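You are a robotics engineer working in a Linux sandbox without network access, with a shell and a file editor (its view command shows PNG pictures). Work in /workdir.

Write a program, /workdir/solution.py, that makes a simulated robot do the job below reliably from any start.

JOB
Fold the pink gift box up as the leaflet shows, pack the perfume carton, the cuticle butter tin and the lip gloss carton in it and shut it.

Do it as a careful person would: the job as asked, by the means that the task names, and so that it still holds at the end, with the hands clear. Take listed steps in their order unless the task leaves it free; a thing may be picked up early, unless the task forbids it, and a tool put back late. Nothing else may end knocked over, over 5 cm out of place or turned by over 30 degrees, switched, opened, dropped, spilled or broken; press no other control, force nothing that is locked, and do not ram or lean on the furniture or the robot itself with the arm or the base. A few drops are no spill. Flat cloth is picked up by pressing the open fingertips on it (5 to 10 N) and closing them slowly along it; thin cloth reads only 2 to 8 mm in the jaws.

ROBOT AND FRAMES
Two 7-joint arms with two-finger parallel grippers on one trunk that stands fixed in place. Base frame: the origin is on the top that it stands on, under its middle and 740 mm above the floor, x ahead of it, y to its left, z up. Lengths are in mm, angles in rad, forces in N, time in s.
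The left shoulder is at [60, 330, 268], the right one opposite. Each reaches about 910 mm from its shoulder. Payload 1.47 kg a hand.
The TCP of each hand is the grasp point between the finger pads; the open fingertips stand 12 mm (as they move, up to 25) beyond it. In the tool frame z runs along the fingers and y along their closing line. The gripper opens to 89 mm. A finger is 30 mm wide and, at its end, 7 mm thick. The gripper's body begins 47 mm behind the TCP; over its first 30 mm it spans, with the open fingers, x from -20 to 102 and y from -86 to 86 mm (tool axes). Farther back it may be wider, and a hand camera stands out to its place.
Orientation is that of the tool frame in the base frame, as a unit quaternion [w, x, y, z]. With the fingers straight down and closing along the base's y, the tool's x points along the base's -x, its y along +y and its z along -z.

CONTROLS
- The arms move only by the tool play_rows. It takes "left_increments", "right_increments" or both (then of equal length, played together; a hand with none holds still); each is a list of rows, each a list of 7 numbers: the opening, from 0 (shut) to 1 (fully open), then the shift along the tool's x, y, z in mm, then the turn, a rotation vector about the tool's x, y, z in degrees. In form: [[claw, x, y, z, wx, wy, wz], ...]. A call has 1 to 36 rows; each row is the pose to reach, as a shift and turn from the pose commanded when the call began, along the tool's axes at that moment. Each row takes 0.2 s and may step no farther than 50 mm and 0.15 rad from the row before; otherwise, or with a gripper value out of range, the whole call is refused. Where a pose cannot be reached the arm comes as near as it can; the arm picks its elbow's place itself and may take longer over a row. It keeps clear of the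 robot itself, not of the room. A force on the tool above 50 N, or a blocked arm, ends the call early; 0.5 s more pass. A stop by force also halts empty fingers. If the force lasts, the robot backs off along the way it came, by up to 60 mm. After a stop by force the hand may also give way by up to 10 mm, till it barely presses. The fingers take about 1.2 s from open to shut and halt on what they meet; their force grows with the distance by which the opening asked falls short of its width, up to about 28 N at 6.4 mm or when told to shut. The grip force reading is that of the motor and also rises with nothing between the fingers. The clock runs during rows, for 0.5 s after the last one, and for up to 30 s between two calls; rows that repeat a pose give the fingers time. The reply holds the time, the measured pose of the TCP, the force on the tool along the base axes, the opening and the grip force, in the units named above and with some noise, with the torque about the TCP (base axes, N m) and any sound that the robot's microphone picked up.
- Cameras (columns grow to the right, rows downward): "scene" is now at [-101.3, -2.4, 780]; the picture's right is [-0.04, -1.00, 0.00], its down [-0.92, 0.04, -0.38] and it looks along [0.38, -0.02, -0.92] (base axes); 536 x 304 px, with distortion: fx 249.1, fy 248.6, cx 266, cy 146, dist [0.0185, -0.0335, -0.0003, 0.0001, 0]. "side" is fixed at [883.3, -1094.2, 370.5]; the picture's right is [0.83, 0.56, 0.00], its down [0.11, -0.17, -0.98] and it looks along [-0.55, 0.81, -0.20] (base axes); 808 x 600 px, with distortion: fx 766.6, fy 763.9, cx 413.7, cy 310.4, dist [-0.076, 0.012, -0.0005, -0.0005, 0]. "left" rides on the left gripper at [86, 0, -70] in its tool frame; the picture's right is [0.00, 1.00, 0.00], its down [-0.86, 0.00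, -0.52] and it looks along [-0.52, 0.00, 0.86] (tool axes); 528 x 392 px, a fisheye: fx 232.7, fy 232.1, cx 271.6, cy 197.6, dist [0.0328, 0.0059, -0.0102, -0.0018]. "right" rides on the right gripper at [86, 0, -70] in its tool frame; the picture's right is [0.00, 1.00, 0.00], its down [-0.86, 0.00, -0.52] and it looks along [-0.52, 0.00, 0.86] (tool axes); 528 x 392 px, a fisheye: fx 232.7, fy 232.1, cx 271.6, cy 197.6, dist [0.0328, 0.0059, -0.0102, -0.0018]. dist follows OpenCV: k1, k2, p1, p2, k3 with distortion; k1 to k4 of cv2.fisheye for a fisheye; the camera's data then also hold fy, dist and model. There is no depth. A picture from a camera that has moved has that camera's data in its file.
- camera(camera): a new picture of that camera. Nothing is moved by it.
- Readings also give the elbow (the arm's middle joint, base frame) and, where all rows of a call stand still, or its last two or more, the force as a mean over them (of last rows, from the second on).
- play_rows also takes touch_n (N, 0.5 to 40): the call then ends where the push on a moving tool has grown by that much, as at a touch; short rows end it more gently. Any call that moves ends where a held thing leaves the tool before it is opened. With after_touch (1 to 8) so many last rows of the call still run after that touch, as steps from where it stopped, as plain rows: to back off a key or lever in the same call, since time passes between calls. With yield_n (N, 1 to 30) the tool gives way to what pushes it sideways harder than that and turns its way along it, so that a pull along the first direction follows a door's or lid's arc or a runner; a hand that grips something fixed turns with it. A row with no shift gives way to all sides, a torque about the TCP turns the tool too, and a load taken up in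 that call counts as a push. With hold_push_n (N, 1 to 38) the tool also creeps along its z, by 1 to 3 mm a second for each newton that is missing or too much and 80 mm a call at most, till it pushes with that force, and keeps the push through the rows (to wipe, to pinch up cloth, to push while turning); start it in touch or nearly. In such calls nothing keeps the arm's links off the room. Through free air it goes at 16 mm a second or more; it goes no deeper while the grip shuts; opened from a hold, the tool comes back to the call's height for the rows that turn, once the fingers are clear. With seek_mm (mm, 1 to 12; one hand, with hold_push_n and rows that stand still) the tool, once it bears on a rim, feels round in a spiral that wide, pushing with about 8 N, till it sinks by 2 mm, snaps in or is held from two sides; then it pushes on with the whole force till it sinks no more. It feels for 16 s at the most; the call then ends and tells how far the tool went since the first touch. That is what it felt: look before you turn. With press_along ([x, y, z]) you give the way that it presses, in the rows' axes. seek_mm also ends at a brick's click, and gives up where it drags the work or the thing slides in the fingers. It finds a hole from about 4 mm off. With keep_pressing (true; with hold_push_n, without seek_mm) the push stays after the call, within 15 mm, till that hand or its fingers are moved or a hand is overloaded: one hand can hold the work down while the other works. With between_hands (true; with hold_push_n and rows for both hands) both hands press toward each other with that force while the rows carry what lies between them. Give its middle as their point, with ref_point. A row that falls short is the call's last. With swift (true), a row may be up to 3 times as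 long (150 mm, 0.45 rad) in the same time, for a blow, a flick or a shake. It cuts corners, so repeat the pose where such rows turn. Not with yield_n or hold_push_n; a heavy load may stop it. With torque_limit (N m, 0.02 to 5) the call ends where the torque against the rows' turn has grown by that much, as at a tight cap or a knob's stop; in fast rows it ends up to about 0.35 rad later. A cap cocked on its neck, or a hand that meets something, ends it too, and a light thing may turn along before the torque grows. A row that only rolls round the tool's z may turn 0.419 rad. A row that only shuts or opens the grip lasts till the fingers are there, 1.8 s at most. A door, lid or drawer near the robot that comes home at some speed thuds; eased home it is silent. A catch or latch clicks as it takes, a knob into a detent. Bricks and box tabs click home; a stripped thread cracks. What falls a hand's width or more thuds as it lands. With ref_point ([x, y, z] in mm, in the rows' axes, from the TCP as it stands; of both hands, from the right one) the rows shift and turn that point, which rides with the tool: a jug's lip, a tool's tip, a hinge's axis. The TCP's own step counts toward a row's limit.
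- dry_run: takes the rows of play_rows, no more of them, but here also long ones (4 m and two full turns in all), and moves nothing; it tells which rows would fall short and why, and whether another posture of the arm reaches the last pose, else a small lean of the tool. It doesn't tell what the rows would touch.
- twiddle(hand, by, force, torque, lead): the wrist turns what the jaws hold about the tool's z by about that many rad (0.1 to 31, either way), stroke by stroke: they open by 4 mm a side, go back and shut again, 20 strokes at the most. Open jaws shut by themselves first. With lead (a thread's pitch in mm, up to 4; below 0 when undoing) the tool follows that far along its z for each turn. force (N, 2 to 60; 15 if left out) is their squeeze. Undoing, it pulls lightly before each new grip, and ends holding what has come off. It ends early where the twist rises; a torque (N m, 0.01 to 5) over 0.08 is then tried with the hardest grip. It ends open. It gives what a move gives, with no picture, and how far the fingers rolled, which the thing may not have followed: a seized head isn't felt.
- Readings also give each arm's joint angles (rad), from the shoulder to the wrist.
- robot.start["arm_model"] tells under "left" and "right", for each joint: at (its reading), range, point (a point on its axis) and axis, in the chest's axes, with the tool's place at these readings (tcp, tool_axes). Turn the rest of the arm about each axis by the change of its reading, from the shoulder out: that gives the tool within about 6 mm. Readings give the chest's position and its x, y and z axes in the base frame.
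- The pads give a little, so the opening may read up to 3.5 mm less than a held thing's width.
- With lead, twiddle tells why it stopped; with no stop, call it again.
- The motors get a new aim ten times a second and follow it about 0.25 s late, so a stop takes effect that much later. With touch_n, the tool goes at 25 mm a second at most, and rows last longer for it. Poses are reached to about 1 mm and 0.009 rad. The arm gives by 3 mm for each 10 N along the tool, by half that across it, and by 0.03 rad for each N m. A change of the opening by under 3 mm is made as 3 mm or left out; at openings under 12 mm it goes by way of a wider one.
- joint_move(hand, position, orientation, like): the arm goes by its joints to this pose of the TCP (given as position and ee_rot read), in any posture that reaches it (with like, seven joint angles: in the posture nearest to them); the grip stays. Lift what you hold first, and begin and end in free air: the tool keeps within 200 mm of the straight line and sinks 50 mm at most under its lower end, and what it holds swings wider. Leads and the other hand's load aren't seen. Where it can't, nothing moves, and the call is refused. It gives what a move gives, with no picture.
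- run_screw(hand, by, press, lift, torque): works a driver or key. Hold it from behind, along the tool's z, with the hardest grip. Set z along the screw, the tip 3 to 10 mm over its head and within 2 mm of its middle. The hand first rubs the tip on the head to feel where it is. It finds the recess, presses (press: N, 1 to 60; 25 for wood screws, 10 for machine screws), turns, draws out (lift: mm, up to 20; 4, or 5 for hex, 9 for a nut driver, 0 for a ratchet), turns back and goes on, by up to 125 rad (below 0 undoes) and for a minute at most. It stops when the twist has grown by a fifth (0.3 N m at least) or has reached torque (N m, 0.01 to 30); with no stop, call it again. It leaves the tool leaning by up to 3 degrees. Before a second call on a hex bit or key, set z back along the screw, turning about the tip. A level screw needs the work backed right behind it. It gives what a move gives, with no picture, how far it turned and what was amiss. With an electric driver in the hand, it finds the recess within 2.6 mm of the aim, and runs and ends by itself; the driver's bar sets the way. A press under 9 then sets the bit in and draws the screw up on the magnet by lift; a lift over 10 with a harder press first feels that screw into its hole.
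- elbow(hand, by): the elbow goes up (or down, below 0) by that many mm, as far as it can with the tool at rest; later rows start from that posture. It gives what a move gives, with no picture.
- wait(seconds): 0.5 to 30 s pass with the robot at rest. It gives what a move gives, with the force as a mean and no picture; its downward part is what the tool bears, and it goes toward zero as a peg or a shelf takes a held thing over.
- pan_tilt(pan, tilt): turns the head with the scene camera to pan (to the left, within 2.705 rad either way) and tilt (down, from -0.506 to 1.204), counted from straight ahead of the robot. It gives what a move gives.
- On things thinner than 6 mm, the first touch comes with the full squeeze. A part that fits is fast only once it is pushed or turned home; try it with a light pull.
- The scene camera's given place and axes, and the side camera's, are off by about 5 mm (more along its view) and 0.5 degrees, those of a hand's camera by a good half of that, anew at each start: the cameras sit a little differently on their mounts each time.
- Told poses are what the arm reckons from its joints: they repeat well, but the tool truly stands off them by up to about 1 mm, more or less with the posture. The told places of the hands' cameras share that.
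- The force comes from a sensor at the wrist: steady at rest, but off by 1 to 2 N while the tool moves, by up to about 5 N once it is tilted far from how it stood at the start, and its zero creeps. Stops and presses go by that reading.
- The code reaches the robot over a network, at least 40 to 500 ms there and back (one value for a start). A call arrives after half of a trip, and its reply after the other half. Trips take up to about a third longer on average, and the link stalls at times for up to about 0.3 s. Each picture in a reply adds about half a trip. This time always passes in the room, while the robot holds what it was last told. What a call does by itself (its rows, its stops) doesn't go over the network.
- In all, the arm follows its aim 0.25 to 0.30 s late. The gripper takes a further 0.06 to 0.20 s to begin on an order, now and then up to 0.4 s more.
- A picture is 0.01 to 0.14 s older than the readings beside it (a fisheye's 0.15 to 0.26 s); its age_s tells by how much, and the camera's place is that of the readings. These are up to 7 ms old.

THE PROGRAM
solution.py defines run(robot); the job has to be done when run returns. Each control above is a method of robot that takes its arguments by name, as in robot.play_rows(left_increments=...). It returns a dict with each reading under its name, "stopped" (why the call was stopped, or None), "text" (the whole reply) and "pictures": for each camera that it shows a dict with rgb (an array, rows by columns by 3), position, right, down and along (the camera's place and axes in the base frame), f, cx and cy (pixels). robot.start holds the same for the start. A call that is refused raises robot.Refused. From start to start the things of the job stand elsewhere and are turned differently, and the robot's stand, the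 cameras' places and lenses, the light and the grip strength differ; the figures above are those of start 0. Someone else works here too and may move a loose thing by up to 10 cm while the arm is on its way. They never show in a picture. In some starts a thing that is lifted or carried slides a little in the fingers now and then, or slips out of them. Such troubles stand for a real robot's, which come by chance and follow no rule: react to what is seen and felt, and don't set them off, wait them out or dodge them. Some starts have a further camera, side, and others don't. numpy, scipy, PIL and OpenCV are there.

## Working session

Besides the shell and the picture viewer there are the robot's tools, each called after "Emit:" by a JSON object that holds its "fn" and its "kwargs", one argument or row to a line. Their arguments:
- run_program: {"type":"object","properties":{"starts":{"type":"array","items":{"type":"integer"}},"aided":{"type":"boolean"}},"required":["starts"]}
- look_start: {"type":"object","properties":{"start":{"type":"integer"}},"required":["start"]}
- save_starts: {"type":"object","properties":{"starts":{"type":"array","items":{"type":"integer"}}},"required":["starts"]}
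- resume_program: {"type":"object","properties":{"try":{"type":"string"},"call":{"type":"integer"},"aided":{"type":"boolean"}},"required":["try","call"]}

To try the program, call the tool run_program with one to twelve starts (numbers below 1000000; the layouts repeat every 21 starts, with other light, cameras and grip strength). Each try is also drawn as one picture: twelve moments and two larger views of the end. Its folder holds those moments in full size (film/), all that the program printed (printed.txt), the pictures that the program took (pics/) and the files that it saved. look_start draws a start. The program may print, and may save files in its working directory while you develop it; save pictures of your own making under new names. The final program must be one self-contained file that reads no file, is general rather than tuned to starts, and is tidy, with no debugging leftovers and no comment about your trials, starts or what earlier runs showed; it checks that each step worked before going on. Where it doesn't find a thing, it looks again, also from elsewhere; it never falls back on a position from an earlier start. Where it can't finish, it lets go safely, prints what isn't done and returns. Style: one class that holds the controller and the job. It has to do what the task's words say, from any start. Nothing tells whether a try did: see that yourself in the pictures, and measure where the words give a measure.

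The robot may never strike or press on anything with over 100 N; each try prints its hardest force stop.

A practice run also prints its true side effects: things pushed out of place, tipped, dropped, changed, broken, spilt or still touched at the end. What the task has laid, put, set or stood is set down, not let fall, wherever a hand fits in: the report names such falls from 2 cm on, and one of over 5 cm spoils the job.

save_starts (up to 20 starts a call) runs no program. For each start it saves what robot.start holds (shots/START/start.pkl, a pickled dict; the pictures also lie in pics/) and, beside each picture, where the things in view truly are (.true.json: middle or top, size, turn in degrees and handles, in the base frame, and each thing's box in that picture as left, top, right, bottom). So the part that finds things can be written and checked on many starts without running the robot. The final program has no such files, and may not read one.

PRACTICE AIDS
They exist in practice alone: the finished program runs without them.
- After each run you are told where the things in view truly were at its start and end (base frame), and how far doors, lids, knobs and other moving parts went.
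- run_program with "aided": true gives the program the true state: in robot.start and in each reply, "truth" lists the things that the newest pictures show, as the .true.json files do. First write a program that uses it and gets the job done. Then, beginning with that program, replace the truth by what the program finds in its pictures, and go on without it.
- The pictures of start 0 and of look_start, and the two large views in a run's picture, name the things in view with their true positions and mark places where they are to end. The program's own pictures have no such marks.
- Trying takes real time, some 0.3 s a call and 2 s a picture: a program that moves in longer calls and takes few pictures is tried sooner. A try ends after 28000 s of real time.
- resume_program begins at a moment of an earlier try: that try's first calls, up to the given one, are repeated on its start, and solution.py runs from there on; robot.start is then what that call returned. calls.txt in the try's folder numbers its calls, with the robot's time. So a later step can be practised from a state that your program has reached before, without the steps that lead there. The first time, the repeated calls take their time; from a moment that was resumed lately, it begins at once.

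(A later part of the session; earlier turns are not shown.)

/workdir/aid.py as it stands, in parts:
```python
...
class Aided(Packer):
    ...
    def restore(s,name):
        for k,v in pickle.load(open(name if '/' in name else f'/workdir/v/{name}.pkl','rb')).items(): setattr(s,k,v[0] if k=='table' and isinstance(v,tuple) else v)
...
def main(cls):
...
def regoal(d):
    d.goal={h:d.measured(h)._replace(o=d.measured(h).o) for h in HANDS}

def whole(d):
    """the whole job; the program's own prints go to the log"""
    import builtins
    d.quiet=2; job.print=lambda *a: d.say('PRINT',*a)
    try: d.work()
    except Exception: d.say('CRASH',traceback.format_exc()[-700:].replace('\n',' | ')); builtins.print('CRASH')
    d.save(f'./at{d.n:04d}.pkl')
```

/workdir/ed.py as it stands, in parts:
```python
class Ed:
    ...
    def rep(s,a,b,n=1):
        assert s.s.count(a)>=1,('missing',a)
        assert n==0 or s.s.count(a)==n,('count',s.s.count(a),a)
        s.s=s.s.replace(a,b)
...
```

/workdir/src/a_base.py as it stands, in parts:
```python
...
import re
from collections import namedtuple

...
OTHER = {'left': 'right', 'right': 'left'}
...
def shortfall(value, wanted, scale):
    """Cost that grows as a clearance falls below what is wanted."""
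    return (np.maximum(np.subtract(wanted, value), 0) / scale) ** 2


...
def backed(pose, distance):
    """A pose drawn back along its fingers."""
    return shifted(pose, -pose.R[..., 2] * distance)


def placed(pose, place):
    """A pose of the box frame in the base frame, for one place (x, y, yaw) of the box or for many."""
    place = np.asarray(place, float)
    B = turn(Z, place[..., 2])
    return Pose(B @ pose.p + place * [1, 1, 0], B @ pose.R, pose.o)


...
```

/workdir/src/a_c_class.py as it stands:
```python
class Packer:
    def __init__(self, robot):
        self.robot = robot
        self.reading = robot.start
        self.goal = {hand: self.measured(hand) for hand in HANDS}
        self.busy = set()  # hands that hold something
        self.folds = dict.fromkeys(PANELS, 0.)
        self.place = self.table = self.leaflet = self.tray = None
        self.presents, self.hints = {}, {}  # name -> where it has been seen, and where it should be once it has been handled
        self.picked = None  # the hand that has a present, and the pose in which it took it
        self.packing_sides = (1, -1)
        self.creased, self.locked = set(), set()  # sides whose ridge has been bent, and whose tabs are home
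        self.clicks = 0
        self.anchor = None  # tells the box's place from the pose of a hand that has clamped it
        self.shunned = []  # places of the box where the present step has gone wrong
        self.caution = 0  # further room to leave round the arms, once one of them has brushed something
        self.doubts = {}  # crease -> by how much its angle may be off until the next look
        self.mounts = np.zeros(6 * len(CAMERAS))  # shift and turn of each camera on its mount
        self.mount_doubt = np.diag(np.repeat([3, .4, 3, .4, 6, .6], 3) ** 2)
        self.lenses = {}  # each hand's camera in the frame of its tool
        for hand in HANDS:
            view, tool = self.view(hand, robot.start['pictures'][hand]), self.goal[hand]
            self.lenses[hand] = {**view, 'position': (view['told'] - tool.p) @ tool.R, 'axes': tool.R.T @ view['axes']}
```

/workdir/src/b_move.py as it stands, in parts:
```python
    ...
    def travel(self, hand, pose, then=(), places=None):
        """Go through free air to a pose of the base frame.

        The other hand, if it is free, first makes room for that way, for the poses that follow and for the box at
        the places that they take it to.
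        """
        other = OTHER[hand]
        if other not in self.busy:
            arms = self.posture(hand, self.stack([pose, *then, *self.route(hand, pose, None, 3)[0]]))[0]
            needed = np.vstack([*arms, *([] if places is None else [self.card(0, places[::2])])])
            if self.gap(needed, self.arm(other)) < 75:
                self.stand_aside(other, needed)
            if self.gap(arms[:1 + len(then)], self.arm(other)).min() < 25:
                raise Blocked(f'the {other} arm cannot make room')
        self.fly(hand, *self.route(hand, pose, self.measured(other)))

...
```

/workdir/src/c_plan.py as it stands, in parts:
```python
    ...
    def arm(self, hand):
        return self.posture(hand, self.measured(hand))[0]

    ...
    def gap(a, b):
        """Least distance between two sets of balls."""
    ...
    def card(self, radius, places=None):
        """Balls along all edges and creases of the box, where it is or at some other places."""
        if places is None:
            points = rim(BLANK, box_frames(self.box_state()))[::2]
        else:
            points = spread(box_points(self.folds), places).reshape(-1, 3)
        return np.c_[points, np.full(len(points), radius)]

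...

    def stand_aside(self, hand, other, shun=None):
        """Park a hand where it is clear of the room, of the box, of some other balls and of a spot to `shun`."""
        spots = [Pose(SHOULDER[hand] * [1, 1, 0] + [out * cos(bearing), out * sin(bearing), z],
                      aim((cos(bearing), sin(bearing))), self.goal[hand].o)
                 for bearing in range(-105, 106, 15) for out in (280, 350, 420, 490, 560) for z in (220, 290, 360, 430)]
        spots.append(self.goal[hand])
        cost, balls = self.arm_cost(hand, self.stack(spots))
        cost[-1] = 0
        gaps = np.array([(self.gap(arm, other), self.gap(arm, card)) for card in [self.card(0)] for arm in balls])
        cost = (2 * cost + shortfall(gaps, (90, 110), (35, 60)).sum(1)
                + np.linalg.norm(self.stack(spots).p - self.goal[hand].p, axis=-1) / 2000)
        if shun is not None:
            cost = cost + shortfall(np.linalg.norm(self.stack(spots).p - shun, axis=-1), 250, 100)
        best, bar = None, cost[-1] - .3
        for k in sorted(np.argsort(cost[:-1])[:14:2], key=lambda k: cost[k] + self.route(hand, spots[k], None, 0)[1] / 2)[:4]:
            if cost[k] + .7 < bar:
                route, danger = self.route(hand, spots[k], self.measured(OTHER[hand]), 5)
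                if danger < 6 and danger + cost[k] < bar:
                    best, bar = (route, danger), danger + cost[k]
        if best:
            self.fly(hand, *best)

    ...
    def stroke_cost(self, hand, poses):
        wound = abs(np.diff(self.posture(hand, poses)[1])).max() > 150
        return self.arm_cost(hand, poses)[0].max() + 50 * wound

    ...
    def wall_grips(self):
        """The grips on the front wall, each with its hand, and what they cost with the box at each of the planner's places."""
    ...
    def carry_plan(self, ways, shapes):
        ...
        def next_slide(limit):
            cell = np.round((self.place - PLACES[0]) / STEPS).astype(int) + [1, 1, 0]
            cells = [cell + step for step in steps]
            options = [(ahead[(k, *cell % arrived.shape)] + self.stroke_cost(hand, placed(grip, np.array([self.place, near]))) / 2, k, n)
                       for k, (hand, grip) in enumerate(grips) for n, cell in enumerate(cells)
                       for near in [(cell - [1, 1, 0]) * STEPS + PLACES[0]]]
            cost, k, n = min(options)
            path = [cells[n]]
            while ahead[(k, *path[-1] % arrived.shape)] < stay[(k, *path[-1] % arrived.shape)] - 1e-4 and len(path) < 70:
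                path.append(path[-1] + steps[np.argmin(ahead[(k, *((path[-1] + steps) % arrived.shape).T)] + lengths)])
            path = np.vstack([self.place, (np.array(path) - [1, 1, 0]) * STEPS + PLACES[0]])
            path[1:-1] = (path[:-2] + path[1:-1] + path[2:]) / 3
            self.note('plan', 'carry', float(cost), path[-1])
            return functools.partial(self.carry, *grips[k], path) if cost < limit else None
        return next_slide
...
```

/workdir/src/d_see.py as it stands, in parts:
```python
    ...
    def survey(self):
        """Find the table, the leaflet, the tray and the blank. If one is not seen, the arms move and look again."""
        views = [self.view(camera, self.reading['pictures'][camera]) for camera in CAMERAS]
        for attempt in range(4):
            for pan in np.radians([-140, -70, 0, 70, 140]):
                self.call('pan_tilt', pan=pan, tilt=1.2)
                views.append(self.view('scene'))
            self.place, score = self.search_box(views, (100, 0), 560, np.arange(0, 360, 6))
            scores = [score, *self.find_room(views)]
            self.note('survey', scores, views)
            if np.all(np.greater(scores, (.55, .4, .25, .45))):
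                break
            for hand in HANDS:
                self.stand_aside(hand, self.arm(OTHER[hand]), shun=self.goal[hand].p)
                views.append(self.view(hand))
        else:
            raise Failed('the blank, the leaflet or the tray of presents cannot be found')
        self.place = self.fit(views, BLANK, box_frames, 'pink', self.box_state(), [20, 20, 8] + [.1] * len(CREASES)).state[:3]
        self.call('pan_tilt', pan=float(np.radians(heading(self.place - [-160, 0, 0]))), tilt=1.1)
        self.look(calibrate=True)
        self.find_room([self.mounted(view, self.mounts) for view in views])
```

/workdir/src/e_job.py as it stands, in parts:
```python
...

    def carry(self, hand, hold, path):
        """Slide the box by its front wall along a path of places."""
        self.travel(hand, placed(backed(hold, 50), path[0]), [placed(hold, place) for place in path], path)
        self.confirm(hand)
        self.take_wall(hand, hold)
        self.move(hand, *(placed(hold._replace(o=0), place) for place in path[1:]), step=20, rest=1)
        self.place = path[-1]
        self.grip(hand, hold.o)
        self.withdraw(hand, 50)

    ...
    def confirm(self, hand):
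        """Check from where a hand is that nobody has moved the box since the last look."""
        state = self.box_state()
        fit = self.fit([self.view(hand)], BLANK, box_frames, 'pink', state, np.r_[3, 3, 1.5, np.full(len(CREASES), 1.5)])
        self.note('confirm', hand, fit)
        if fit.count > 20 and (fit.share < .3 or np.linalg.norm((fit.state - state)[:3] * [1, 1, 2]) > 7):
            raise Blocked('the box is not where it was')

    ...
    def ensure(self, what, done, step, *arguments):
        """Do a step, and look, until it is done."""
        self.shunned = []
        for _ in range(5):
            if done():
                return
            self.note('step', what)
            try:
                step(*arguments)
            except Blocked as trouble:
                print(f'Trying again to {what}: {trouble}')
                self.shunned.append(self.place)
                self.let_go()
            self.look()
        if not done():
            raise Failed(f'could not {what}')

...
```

```bash
cd /workdir; export OMP_NUM_THREADS=1; cp -r src v/src_0650; python - <<'EOF'
from ed import Ed
with Ed('src/c_plan.py') as rep:
    rep('''    def stand_aside(self, hand, other, shun=None):
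        """Park a hand where it is clear of the room, of the box, of some other balls and of a spot to `shun`."""''',
'''    def stand_aside(self, hand, needed, wanted, shun=None):
        """Park a hand clear of the room, of the box and of the balls `needed`, if it can also of those `wanted`, and off a spot."""''')
    rep('''        gaps = np.array([(self.gap(arm, other), self.gap(arm, card)) for card in [self.card(0)] for arm in balls])
        cost = (2 * cost + shortfall(gaps, (90, 110), (35, 60)).sum(1)
''','''        gaps = np.array([[self.gap(arm, thing) for thing in things] for things in [(needed, wanted, self.card(0))] for arm in balls])
        cost = (2 * cost + shortfall(gaps, (90, 90, 110), (28, 55, 60)).sum(1)
''')
    rep('''            options = [(ahead[(k, *cell % arrived.shape)] + self.stroke_cost(hand, placed(grip, np.array([self.place, near]))) / 2, k, n)
''','''            options = [(ahead[(k, *cell % arrived.shape)] + self.stroke_cost(hand, placed(grip, np.array([self.place, near]))) / 2
                        + self.balked[hand] + 2 * self.balked[k], k, n)
''')
    rep('''            return functools.partial(self.carry, *grips[k], path) if cost < limit else None''',
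'''            return functools.partial(self.carry, k, path) if cost < limit else None''')
with Ed('src/b_move.py') as rep:
    rep('''            needed = np.vstack([*arms, *([] if places is None else [self.card(0, places[::2])])])
            if self.gap(needed, self.arm(other)) < 75:
                self.stand_aside(other, needed)
''','''            needed = np.vstack([*arms[:1 + len(then)], *([] if places is None else [self.card(0, places[::2])])])
            if min(self.gap(balls, self.arm(other)) for balls in (needed, *arms)) < 75:
                self.stand_aside(other, needed, np.vstack(arms))
''')
with Ed('src/d_see.py') as rep:
    rep('''self.stand_aside(hand, self.arm(OTHER[hand]), shun=self.goal[hand].p)''','''self.stand_aside(hand, *[self.arm(OTHER[hand])] * 2, shun=self.goal[hand].p)''')
with Ed('src/e_job.py') as rep:
    rep('''    def carry(self, hand, hold, path):
        """Slide the box by its front wall along a path of places."""
        self.travel(hand, placed(backed(hold, 50), path[0]), [placed(hold, place) for place in path], path)
        self.confirm(hand)
''','''    def carry(self, number, path):
        """Slide the box along a path of places in one of the grips on its front wall."""
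        hand, hold = self.wall_grips[0][number]
        poses = [placed(hold, place) for place in path]
        self.balked.update([hand, number])
        self.travel(hand, backed(poses[0], 50), [*poses, backed(poses[-1], 50)], path)
        self.balked.subtract([hand, number])
        self.confirm(hand)
''')
    rep('''        self.shunned = []
        for _ in range(5):''','''        self.shunned, self.balked = [], Counter()
        for _ in range(5):''')
with Ed('src/a_c_class.py') as rep:
    rep('''        self.caution = 0''','''        self.balked = Counter()  # how often in that step a hand, or a grip on the front wall, has found no way to the box
        self.caution = 0''')
with Ed('src/a_base.py') as rep:
    rep('from collections import namedtuple','from collections import Counter, namedtuple')
EOF
python build.py; time python trace.py 12 668 2 | cut -c1-200 | head -60
```

```text
669 r fly<travel<best_view [279. -52. 130.] 
671 r fly<travel<best_view [ 284. -101.  130.] 
673 r fly<travel<best_view [ 290. -468.  290.] 
674 r fly<travel<best_view [ 145. -560.  130.] 
676 l fly<travel<best_view [596.  30. 251.] 
#678 [1689/3] STEP bring the lid down
#678 [1689/3] 8.4 left [520.  80.  45.] (-1, -10)
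#678 [1689/19] carry 0.9 [420.  40. 180.]
679 l fly<stand_aside<travel [601. 185. 430.] 
680 r fly<travel<carry [ 428. -187.  315.] 
681 r fly<travel<carry [590.  74. 109.] 
683 r take_wall<carry<prepare [590.  74. 101.] 
684 r ease<take_wall<carry [590.  74.  59.] 
685 r grip<take_wall<carry [590.  74.  59.] 
686 r carry<prepare<shut_lid [375.  94.  59.] 
687 r grip<carry<prepare [375.  94.  59.] 
688 r withdraw<carry<prepare [375.  94. 109.] 
689 l fly<stand_aside<travel [484.  85. 430.] 
690 r fly<travel<best_view [427. 178. 207.] 
691 r square_up<fly<travel [427. 178. 207.] 
#692 [1729/22] 0.4 left [420.  40. 180.] (1, -10)
693 r fly<travel<take_places [276.  50. 153.] 
695 r take_places<shut_lid<shut_lid [308.  50.  99.] 
696 r touch<press<press [308.  50.  90.] 
697 r press<press<take_places [308.  50.  90.] 
698 l fly<travel<take_places [435.  -7. 206.] 
699 l ease<shut_lid<shut_lid [435.  -7. 161.] 
700 l shut_lid<shut_lid<ensure [435.  24. 165.] 
701 l shut_lid<shut_lid<ensure [435.  50. 162.] 
702 l shut_lid<shut_lid<ensure [435.  65. 155.] 
703 l shut_lid<shut_lid<ensure [435.  67. 153.] 
704 l shut_lid<shut_lid<ensure [435.  60. 146.] 
705 l shut_lid<shut_lid<ensure [435.  64. 137.] 
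706 l shut_lid<shut_lid<ensure [435.  66. 127.] 
707 l shut_lid<shut_lid<ensure [435.  68. 119.] 
708 l shut_lid<shut_lid<ensure [435.  69. 113.] 
709 l shut_lid<shut_lid<ensure [435.  71. 109.] 
710 l shut_lid<shut_lid<ensure [435.  72. 107.] 
711 l shut_lid<shut_lid<ensure [435.  74. 109.] 
712 l shut_lid<shut_lid<ensure [435.  83. 104.] 
713 l shut_lid<shut_lid<ensure [435.  94.  97.] 
714 l shut_lid<shut_lid<ensure [435. 104.  86.] 
715 r wait<shut_lid<shut_lid [308.  50.  90.] 
716 l withdraw<shut_lid<shut_lid [435. 104. 136.] 
717 r withdraw<let_up<shut_lid [276.  50. 158.] 
718 l fly<stand_aside<travel [545.  50. 360.] 
719 r fly<travel<best_view [267.  37. 207.] 
722 l fly<travel<best_view [474.  12. 361.] 
#723 [1786/27] STEP press the lid home
#723 [1786/27] 0.0 right [420.  40. 180.] None
724 l fly<stand_aside<travel [601. 185. 360.] 
725 r fly<travel<press_lid [420.  78. 145.] 
727 r press_lid<press_lid<ensure [420.  78.  87.] 
728 r press_lid<press_lid<ensure [420.  78.  87.] 
729 r withdraw<press_lid<press_lid [420.  78. 157.] 
730 r fly<travel<best_view [214. -39. 179.] 
731 r square_up<fly<travel [214. -39. 179.] 
The box is folded, packed and shut.
real	0m31.670s
user	0m30.172s
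sys	0m0.319s
```

```bash
cd /workdir; cat solution.py; cat > solution.py <<'EOF'
import sys; sys.path.insert(0,'/workdir')
from aid import *
@main(Aided)
def run(d):
    d.restore('/workdir/runs/072_start21/at0356.pkl'); regoal(d); d.n=356
    d.survey=lambda: None
    whole(d)
    import resource; print('RSS MB',resource.getrusage(resource.RUSAGE_SELF).ru_maxrss/1024)
EOF
```

```text
import sys; sys.path.insert(0,'/workdir')
from aid import *
@main(Aided)
def run(d):
    d.restore('/workdir/runs/072_start21/at0356.pkl'); regoal(d); d.n=356; d.quiet=True
    tp,fo=d.take_places,d.follow
    def take(*a):
        tp(*a); t=d.tplace(); d.place=np.r_[spread(np.array([[-4.,0,0]]),t)[0,:2],t[2]]
    d.take_places=take
    def follow(hand,poses,**o):
        if o.get('step')==12 and len(poses)>6:
            for k in range(0,len(poses),2):
                fo(hand,poses[k:k+2],**o); p=poses[k:k+2][-1]; d.say("key",(p.p+p.R[:,2]*reach(p.o)).round(),round(d.measured(hand).o),"|",*[round(d.tf[k,-1]) for k in ("outer","top","inner")],d.local(d.force(hand)+[*d.place[:2],0],d.place).round())
            return
        return fo(hand,poses,**o)
    d.follow=follow
    d.roll_side(-1)
```

Emit:
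{"fn": "resume_program", "kwargs": {
  "try": "072_start21",
  "call": 356,
  "aided": true
}}

```text
start 21: the program ran to its end; ended at 1295 s after 101 calls; force stops 0; side effects: none; picture: runs/077_start21/film.png
truly, at the start (base frame, mm): pink gift box middle [195.0, -210.0, 2.0], turned 90.0 degrees; perfume carton middle [242.0, 240.0, 13.0], turned -6.0 degrees; pink gift box inside top [191.0, -210.0, 3.0], turned 90.0 degrees; cuticle butter tin middle [234.0, 160.0, 13.0], turned -6.0 degrees; lip gloss carton middle [249.0, 309.0, 13.0], turned -6.0 degrees; pink gift box right front ear middle [279.0, -96.0, 2.0], turned to -0.0 degrees (shut 90.0, open 0.0); pink gift box front wall middle [281.0, -210.0, 2.0], turned to 0.0 degrees (shut 90.0, open 0.0); present tray middle [241.0, 230.0, 5.0], turned -6.0 degrees; pink gift box right outer wall middle [195.0, -85.0, 2.0], turned to -0.0 degrees (shut 90.0, open 0.0); pink gift box right wall top middle [194.0, -51.0, 2.0], turned to 0.0 degrees (shut 90.0, open 0.0); pink gift box left front ear middle [280.0, -324.0, 2.0], turned to -0.0 degrees (shut 90.0, open 0.0); pink gift box right inner wall middle [194.0, -16.0, 2.0], turned to 0.0 degrees (shut 90.0, open 0.0); pink gift box left outer wall middle [196.0, -335.0, 2.0], turned to -0.0 degrees (shut 90.0, open 0.0); pink gift box right back ear middle [111.0, -97.0, 2.0], turned to 0.0 degrees (shut 90.0, open 0.0); pink gift box back wall middle [110.0, -211.0, 2.0], turned to -0.0 degrees (shut 90.0, open 0.0)
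truly, at the end (base frame, mm): pink gift box middle [168.0, -115.0, 2.0], turned -136.0 degrees; perfume carton middle [242.0, 240.0, 13.0], turned -6.0 degrees; cuticle butter tin middle [234.0, 160.0, 13.0], turned -6.0 degrees; lip gloss carton middle [249.0, 309.0, 13.0], turned -6.0 degrees; pink gift box tuck flap middle [134.0, -80.0, 145.0], turned to 9.3 degrees (shut 90.0, open 0.0); pink gift box lid middle [179.0, -126.0, 98.0], turned to 53.3 degrees (shut 90.0, open 0.0); pink gift box right lid wing middle [104.0, -200.0, 98.0], turned to -1.2 degrees (shut 90.0, open 0.0); pink gift box left lid wing middle [254.0, -53.0, 98.0], turned to -0.6 degrees (shut 90.0, open 0.0); pink gift box front wall middle [127.0, -73.0, 32.0], turned to 81.3 degrees (shut 90.0, open 0.0); pink gift box back wall middle [206.0, -154.0, 33.0], turned to 87.5 degrees (shut 90.0, open 0.0); pink gift box right front ear middle [77.0, -154.0, 35.0], turned to 83.6 degrees (shut 90.0, open 0.0); pink gift box right back ear middle [123.0, -203.0, 33.0], turned to 81.0 degrees (shut 90.0, open 0.0); pink gift box left front ear middle [210.0, -23.0, 35.0], turned to 79.7 degrees (shut 90.0, open 0.0); pink gift box left back ear middle [257.0, -72.0, 33.0], turned to 80.1 degrees (shut 90.0, open 0.0); pink gift box right outer wall middle [78.0, -202.0, 2.0], turned to 0.0 degrees (shut 90.0, open 0.0); pink gift box left outer wall middle [257.0, -27.0, 2.0], turned to 0.1 degrees (shut 90.0, open 0.0)
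truly, parts that move: pink gift box right front ear turns from 90 (shut) to 0 (open) degrees: -0 at the start, -0 to 84 on the way, 83.6 at the end; pink gift box front wall turns from 90 (shut) to 0 (open) degrees: 0 at the start, 0 to 89.9 on the way, 81.3 at the end; pink gift box right outer wall turns from 90 (shut) to 0 (open) degrees: -0 at the start, -0 to -0 on the way, 0 at the end; pink gift box right wall top turns from 90 (shut) to 0 (open) degrees: 0 at the start, 0 to 0 on the way, 0 at the end; pink gift box left front ear turns from 90 (shut) to 0 (open) degrees: -0 at the start, -0 to 80.1 on the way, 79.7 at the end; pink gift box right inner wall turns from 90 (shut) to 0 (open) degrees: 0 at the start, 0 to 0 on the way, -0 at the end; pink gift box left outer wall turns from 90 (shut) to 0 (open) degrees: -0 at the start, -2 to 0.4 on the way, 0.1 at the end; pink gift box right back ear turns from 90 (shut) to 0 (open) degrees: 0 at the start, 0 to 81.3 on the way, 81 at the end
RSS MB 280.40625
```

```bash
cd /workdir; cut -c1-260 runs/077_start21/full.txt
```

```text
#356 [0/1] STEP fold the back wall up
#356 [1/1] 11.5 right [ 306.2 -199.3   89.6] (1, 55, 203)
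#356 [14/13] carry 0.5 [ 200. -100.  210.]
#358 [29/13] square right [ 0.3  0.1  0.   1.3 -0.   1.7  0. ] [0.253, 0.115, 0.009, 1.321, 0.0, 1.707, -0.003] | fe+=84 front=83 be+=81 back=72 tuck=26 fe-=80 | l[-0.  0.  0.] r[-0. -0.  0.] [ 304. -197.   90.]
#362 [39/14]  confirm left 0.85 44 err u-1.6 v-1.0 y-0.1 o-=0+3 i-=28-5
#370 [66/14]  view left 0.89 0.89 134 err u-0.5 v+0.9 y-0.1 i-=27-4
#370 [66/14] look 1 0.89 [ 198. -100. -150.] err u-0.5 v+0.9 y-0.1 i-=27-4
#370 [67/15] 0.0 right [ 198.9 -100.5  209.9] (-1, 0, 155)
#372 [75/15] square left [0.6 0.3 0.  2.1 0.7 1.  0.7] [0.686, 0.284, -0.019, 2.136, 0.496, 0.958, 0.848] | i-=27 t-=1 be-=80 back=71 | l[ 0.  0. -0.] r[ 0. -0. -0.] [ 198. -100. -150.]
#373 [76/15]  confirm left 0.77 39 err u-2.4 v+1.1 y-0.5 i-=27-4
#378 [100/15] over | t-=-5 lid=87 i-=5 back=93 front=82 tuck=0 | l[ 1. -0. 21.] r[ 6. 13. 27.] [ 198.  -99. -150.]
#385 [135/16] square right [ 0.8 -0.6  0.   2.4  0.4  1.3  1.9] [0.695, -0.442, 0.262, 2.386, 0.117, 1.189, 2.114] | tuck=8 w-=-1 lid=53 w+=-1 back=87 t-=-1 i-=14 | l[ 0.  0. -0.] r[-0.  0. -0.] [ 198.  -97. -150.]
#387 [138/17]  view right 0.67 0.67 137 err u+3.4 v+4.7 y+0.5 back=87+19 lid=53-39 tuck=8+30 fe+=84+3 w+=-1+9 t-=-1+4 i-=14+9 w-=-1+6
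#391 [150/18] square right [ 1.3  0.5  0.   1.6 -0.1  1.6  1.5] [1.157, 0.426, 0.035, 1.593, 0.04, 1.545, 1.384] |  | l[ 1. -0.  0.] r[-0. -0.  0.] [ 198.  -97. -150.]
#393 [154/19]  view right 0.73 0.78 268 err u+0.8 v+0.8 y-0.2 tuck=8+4 fe+=84+3 w+=-1+5 t-=-1+4 i-=14+9
#395 [164/20] square right [ 1.3  0.5  0.   1.6 -0.3  1.6 -1.5] [1.143, 0.452, 0.054, 1.56, -0.176, 1.548, -1.583] |  | l[1. 0. 0.] r[-1.  0.  0.] [ 198.  -97. -150.]
#397 [169/22]  view right 0.73 0.71 408 err u+0.3 v+0.4 y-0.1 tuck=8+3 fe+=84+3 t-=-1+4 i-=14+9
#401 [181/23] square right [ 1.5 -0.   0.   2.1 -0.2  1.4 -0.5] [1.234, -0.003, 0.307, 2.103, -0.216, 1.419, -0.478] | tuck=11 back=84 | l[1. 0. 0.] r[-0.  0. -0.] [ 194. -113. -149.]
#403 [190/29]  view right 0.72 0.72 123 err u-0.5 v-0.2 y+0.3 lid=53-53 tuck=11+16 fe+=84+3 w+=-1+3 t-=-1+4 i-=14+9
#407 [208/34]  view right 0.62 0.56 289 err u-1.0 v+0.6 y-0.6 lid=53-5 tuck=11+33 fe+=84+3 w+=-1+7 fe-=80+3 t-=-1+4 i-=14+9
#410 [221/37]  view right 0.68 0.76 406 err u-3.6 v+0.6 y-0.3 fe+=84+3 be+=81-4 fe-=80+3 be-=80+3 t-=-1+4 i-=14+5
#413 [232/41]  view right 0.71 0.72 564 err u-2.7 v+0.5 y-0.3 fe+=84+3 fe-=80+3 t-=-1+4 i-=14+5
#416 [246/46]  view right 0.73 0.86 664 err u-2.6 v+0.3 y-0.3 fe+=84+3 fe-=80+3 t-=-1+4 i-=14+4
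#416 [246/46] look 5 0.73 [ 194. -113. -149.] err u-2.6 v+0.3 y-0.3 back=84-2 lid=53+2 tuck=11-0 fe+=84+3 be+=81-2 w+=-1+0 fe-=80+3 be-=80+2 t-=-1+4 i-=14+4 w-=-1-1
#416 [246/46] STEP roll a side wall in
#416 [246/46] 13.0 left [ 196.4 -111.9  210.7] None
#416 [250/50] carry 0.4 [ 260. -140.   90.]
#420 [270/51] square left [ 1.2 -0.   0.   2.5  0.   0.7  1.7] [0.845, -0.042, 0.349, 2.461, 0.024, 0.721, 1.714] | tuck=8 lid=74 back=93 | l[1. 0. 0.] r[-0.  0.  0.] [ 169. -135. -138.]
#422 [273/51]*  confirm left 0.03 55 err u-37.2 v-0.5 y-10.7 back=93-10 lid=74-19 tuck=8+3 fe+=84+3 fe-=80+3 t-=-1+3 i-=14+4
#422 [273/51]* PRINT Trying again to roll a side wall in: the box is not where it was
#425 [282/52] square left [ 1.3 -0.1  0.   2.1  0.   1.2  0.7] [1.126, -0.073, 0.164, 2.058, 0.012, 1.152, 0.763] | lid=53 back=87 | l[ 1.  0. -0.] r[-0.  0.  0.] [ 168. -130. -137.]
#427 [284/52]  view left 0.84 0.84 118 err u+2.6 v+2.8 y+0.6 lid=53+4 tuck=8+3 fe+=84+3 fe-=80+3 t-=-1+3 i-=14+4
#427 [284/52]* look 1 0.84 [ 168. -130. -137.] err u+2.6 v+2.8 y+0.6 lid=53+4 tuck=8+3 fe+=84+3 fe-=80+3 t-=-1+3 i-=14+4
#427 [284/52] STEP roll a side wall in
#427 [284/52] 24.5 left [ 168.  -133.8  223.6] None
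#427 [287/55] carry 0.7 [ 220. -140.  105.]
#430 [298/56]*  confirm left 0.39 62 err u+0.1 v-1.7 y-0.2 back=93-6 lid=77-20 fe+=84+3 fe-=80+3 o-=0+3 t-=-1+4 i-=14+4
#430 [298/56]* PRINT Trying again to roll a side wall in: the box is not where it was
#435 [313/57]  view left 0.79 0.79 127 err u+2.7 v+2.4 y+0.5 lid=53+3 fe+=84+3 fe-=80+3 t-=-1+3 i-=14+3
#435 [313/57]* look 1 0.79 [ 169. -128. -137.] err u+2.7 v+2.4 y+0.5 lid=53+3 fe+=84+3 fe-=80+3 t-=-1+3 i-=14+3
#435 [313/57] STEP roll a side wall in
#435 [313/57] 24.5 left [ 168.6 -131.6  223.5] None
#435 [317/61] carry 0.7 [ 220. -140.  105.]
#438 [329/62]  confirm left 0.51 55 err u+0.1 v-0.7 y+0.2 back=93-5 lid=77-21 fe+=84+3 fe-=80+3 t-=-1+3 i-=14+3
#440 [332/62]* PRINT Trying again to roll a side wall in: something is in the way of the left hand
#443 [342/63]  view left 0.82 0.82 127 err u+2.7 v+2.0 y+0.6 lid=53+4 fe+=84+3 fe-=80+3 t-=-1+3
#443 [342/63]* look 1 0.82 [ 168. -125. -137.] err u+2.7 v+2.0 y+0.6 lid=53+4 fe+=84+3 fe-=80+3 t-=-1+3
#443 [342/63] STEP roll a side wall in
#443 [342/63] 26.5 left [ 167.4 -128.3  223.6] None
#443 [345/67] carry 0.7 [ 220. -140.  105.]
#446 [357/67]  confirm left 0.50 56 err u-0.6 v-1.8 y-0.1 back=93-5 lid=77-20 fe+=84+3 fe-=80+3 o-=0+3 t-=-1+4
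#446 [357/67]* PRINT Trying again to roll a side wall in: the box is not where it was
#449 [367/69]  view left 0.82 0.82 128 err u+2.2 v+2.3 y+0.6 lid=53+4 fe+=84+3 fe-=80+3 t-=-1+3
#449 [367/69]* look 1 0.82 [ 168. -123. -137.] err u+2.2 v+2.3 y+0.6 lid=53+4 fe+=84+3 fe-=80+3 t-=-1+3
#449 [367/69] STEP roll a side wall in
#449 [367/69] 28.2 left [ 167.9 -126.2  223.6] None
#449 [371/72] carry 0.7 [ 220. -140.  105.]
#452 [383/73]*  confirm left 0.32 56 err u+7.8 v+1.2 y+0.8 back=93-4 lid=77-20 fe+=84+3 fe-=80+3 o-=0+3 t-=-1+4
#454 [388/73]* PRINT Trying again to roll a side wall in: something is in the way of the left hand
#457 [400/74]  view left 0.85 0.85 126 err u+2.3 v+1.9 y+0.6 lid=53+4 fe+=84+3 fe-=80+3 t-=-1+3
#457 [400/74] look 1 0.85 [ 168. -115. -136.] err u+2.3 v+1.9 y+0.6 lid=53+4 fe+=84+3 fe-=80+3 t-=-1+3
#457 [400/74]* PRINT Stopped: could not roll a side wall in. Not done: fold the box up, pack the presents, shut the box.
```

View /workdir/runs/077_start21/film.png

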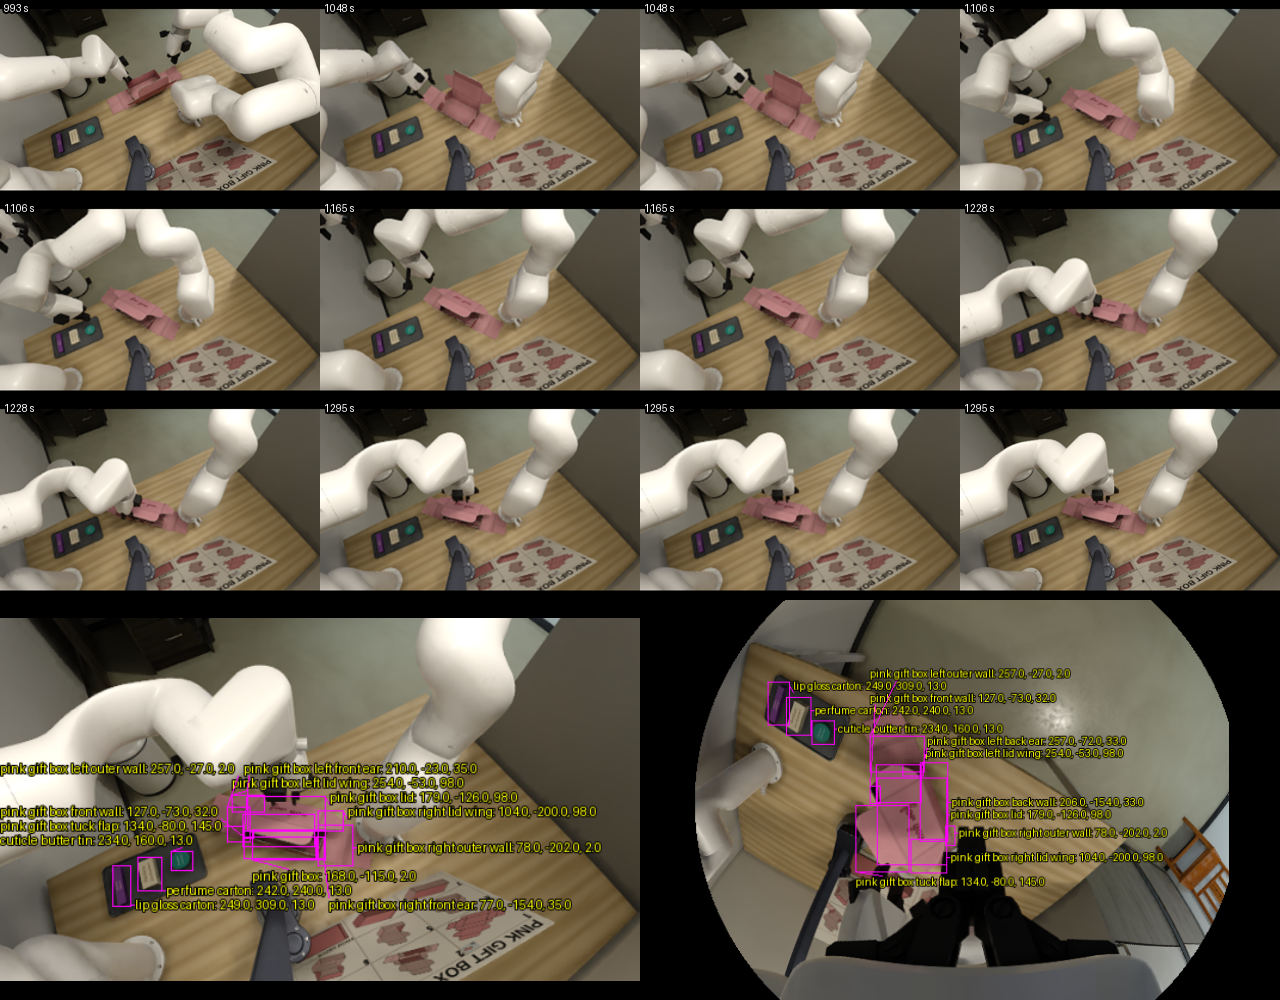

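```bash
cd /workdir; cat > solution.py <<'EOF'
import sys; sys.path.insert(0,'/workdir')
from aid import *
@main(Aided)
def run(d):
    d.restore('/workdir/runs/072_start21/at0356.pkl'); regoal(d); d.n=356
    d.survey=lambda: None
    bend=d.bend
    d.bend=lambda what,*a: None if 'back wall' in what or 'ear in' in what or 'front wall' in what or 'bend the tuck' in what else bend(what,*a)
    whole(d)
EOF
```

```text
(no output)
```

Emit:
{"fn": "resume_program", "kwargs": {
  "try": "072_start21",
  "call": 356,
  "aided": true
}}

```text
start 21: the program ran to its end; ended at 2107 s after 437 calls; force stops 0; side effects: none; picture: runs/078_start21/film.png
truly, at the start (base frame, mm): pink gift box middle [195.0, -210.0, 2.0], turned 90.0 degrees; perfume carton middle [242.0, 240.0, 13.0], turned -6.0 degrees; pink gift box inside top [191.0, -210.0, 3.0], turned 90.0 degrees; cuticle butter tin middle [234.0, 160.0, 13.0], turned -6.0 degrees; lip gloss carton middle [249.0, 309.0, 13.0], turned -6.0 degrees; pink gift box right front ear middle [279.0, -96.0, 2.0], turned to -0.0 degrees (shut 90.0, open 0.0); pink gift box front wall middle [281.0, -210.0, 2.0], turned to 0.0 degrees (shut 90.0, open 0.0); present tray middle [241.0, 230.0, 5.0], turned -6.0 degrees; pink gift box right outer wall middle [195.0, -85.0, 2.0], turned to -0.0 degrees (shut 90.0, open 0.0); pink gift box right wall top middle [194.0, -51.0, 2.0], turned to 0.0 degrees (shut 90.0, open 0.0); pink gift box left front ear middle [280.0, -324.0, 2.0], turned to -0.0 degrees (shut 90.0, open 0.0); pink gift box right inner wall middle [194.0, -16.0, 2.0], turned to 0.0 degrees (shut 90.0, open 0.0); pink gift box left outer wall middle [196.0, -335.0, 2.0],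 turned to -0.0 degrees (shut 90.0, open 0.0); pink gift box right back ear middle [111.0, -97.0, 2.0], turned to 0.0 degrees (shut 90.0, open 0.0); pink gift box back wall middle [110.0, -211.0, 2.0], turned to -0.0 degrees (shut 90.0, open 0.0)
truly, at the end (base frame, mm): pink gift box middle [301.0, -197.0, 2.0], turned 91.0 degrees; perfume carton middle [291.0, -255.0, 12.0], turned 2.0 degrees; cuticle butter tin middle [279.0, -195.0, 12.0], turned -7.0 degrees; lip gloss carton middle [296.0, -146.0, 12.0], turned 0.0 degrees; pink gift box right wall top middle [300.0, -106.0, 64.0], turned to 94.1 degrees (shut 90.0, open 0.0); pink gift box right back ear middle [271.0, -107.0, 31.0], turned to 89.5 degrees (shut 90.0, open 0.0); pink gift box back wall middle [248.0, -197.0, 33.0], turned to 91.2 degrees (shut 90.0, open 0.0); pink gift box lid middle [301.0, -197.0, 62.0], turned to 91.0 degrees (shut 90.0, open 0.0); pink gift box right lid wing middle [299.0, -115.0, 39.0], turned to 89.9 degrees (shut 90.0, open 0.0); pink gift box right inner wall middle [300.0, -110.0, 33.0], turned to 85.3 degrees (shut 90.0, open 0.0); pink gift box right outer wall middle [300.0, -103.0, 33.0], turned to 89.6 degrees (shut 90.0, open 0.0); pink gift box right front ear middle [331.0, -106.0, 32.0], turned to 89.5 degrees (shut 90.0, open 0.0); pink gift box left wall top middle [302.0, -287.0, 65.0], turned to 90.7 degrees (shut 90.0, open 0.0); pink gift box tuck flap middle [353.0, -196.0, 32.0], turned to 88.6 degrees (shut 90.0, open 0.0); pink gift box left back ear middle [272.0, -287.0, 31.0], turned to 89.5 degrees (shut 90.0, open 0.0); pink gift box front wall middle [356.0, -196.0, 33.0], turned to 89.2 degrees (shut 90.0, open 0.0)
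truly, parts that move: pink gift box right front ear turns from 90 (shut) to 0 (open) degrees: -0 at the start, -0 to 91.4 on the way, 89.5 at the end; pink gift box front wall turns from 90 (shut) to 0 (open) degrees: 0 at the start, 0 to 91.1 on the way, 89.2 at the end; pink gift box right outer wall turns from 90 (shut) to 0 (open) degrees: -0 at the start, -0 to 90.4 on the way, 89.6 at the end; pink gift box right wall top turns from 90 (shut) to 0 (open) degrees: 0 at the start, 0 to 95.9 on the way, 94.1 at the end; pink gift box left front ear turns from 90 (shut) to 0 (open) degrees: -0 at the start, -0 to 90.1 on the way, 89.5 at the end; pink gift box right inner wall turns from 90 (shut) to 0 (open) degrees: 0 at the start, 0 to 109.1 on the way, 85.3 at the end; pink gift box left outer wall turns from 90 (shut) to 0 (open) degrees: -0 at the start, -0 to 90.4 on the way, 89.6 at the end; pink gift box right back ear turns from 90 (shut) to 0 (open) degrees: 0 at the start, 0 to 91.4 on the way, 89.5 at the end
```

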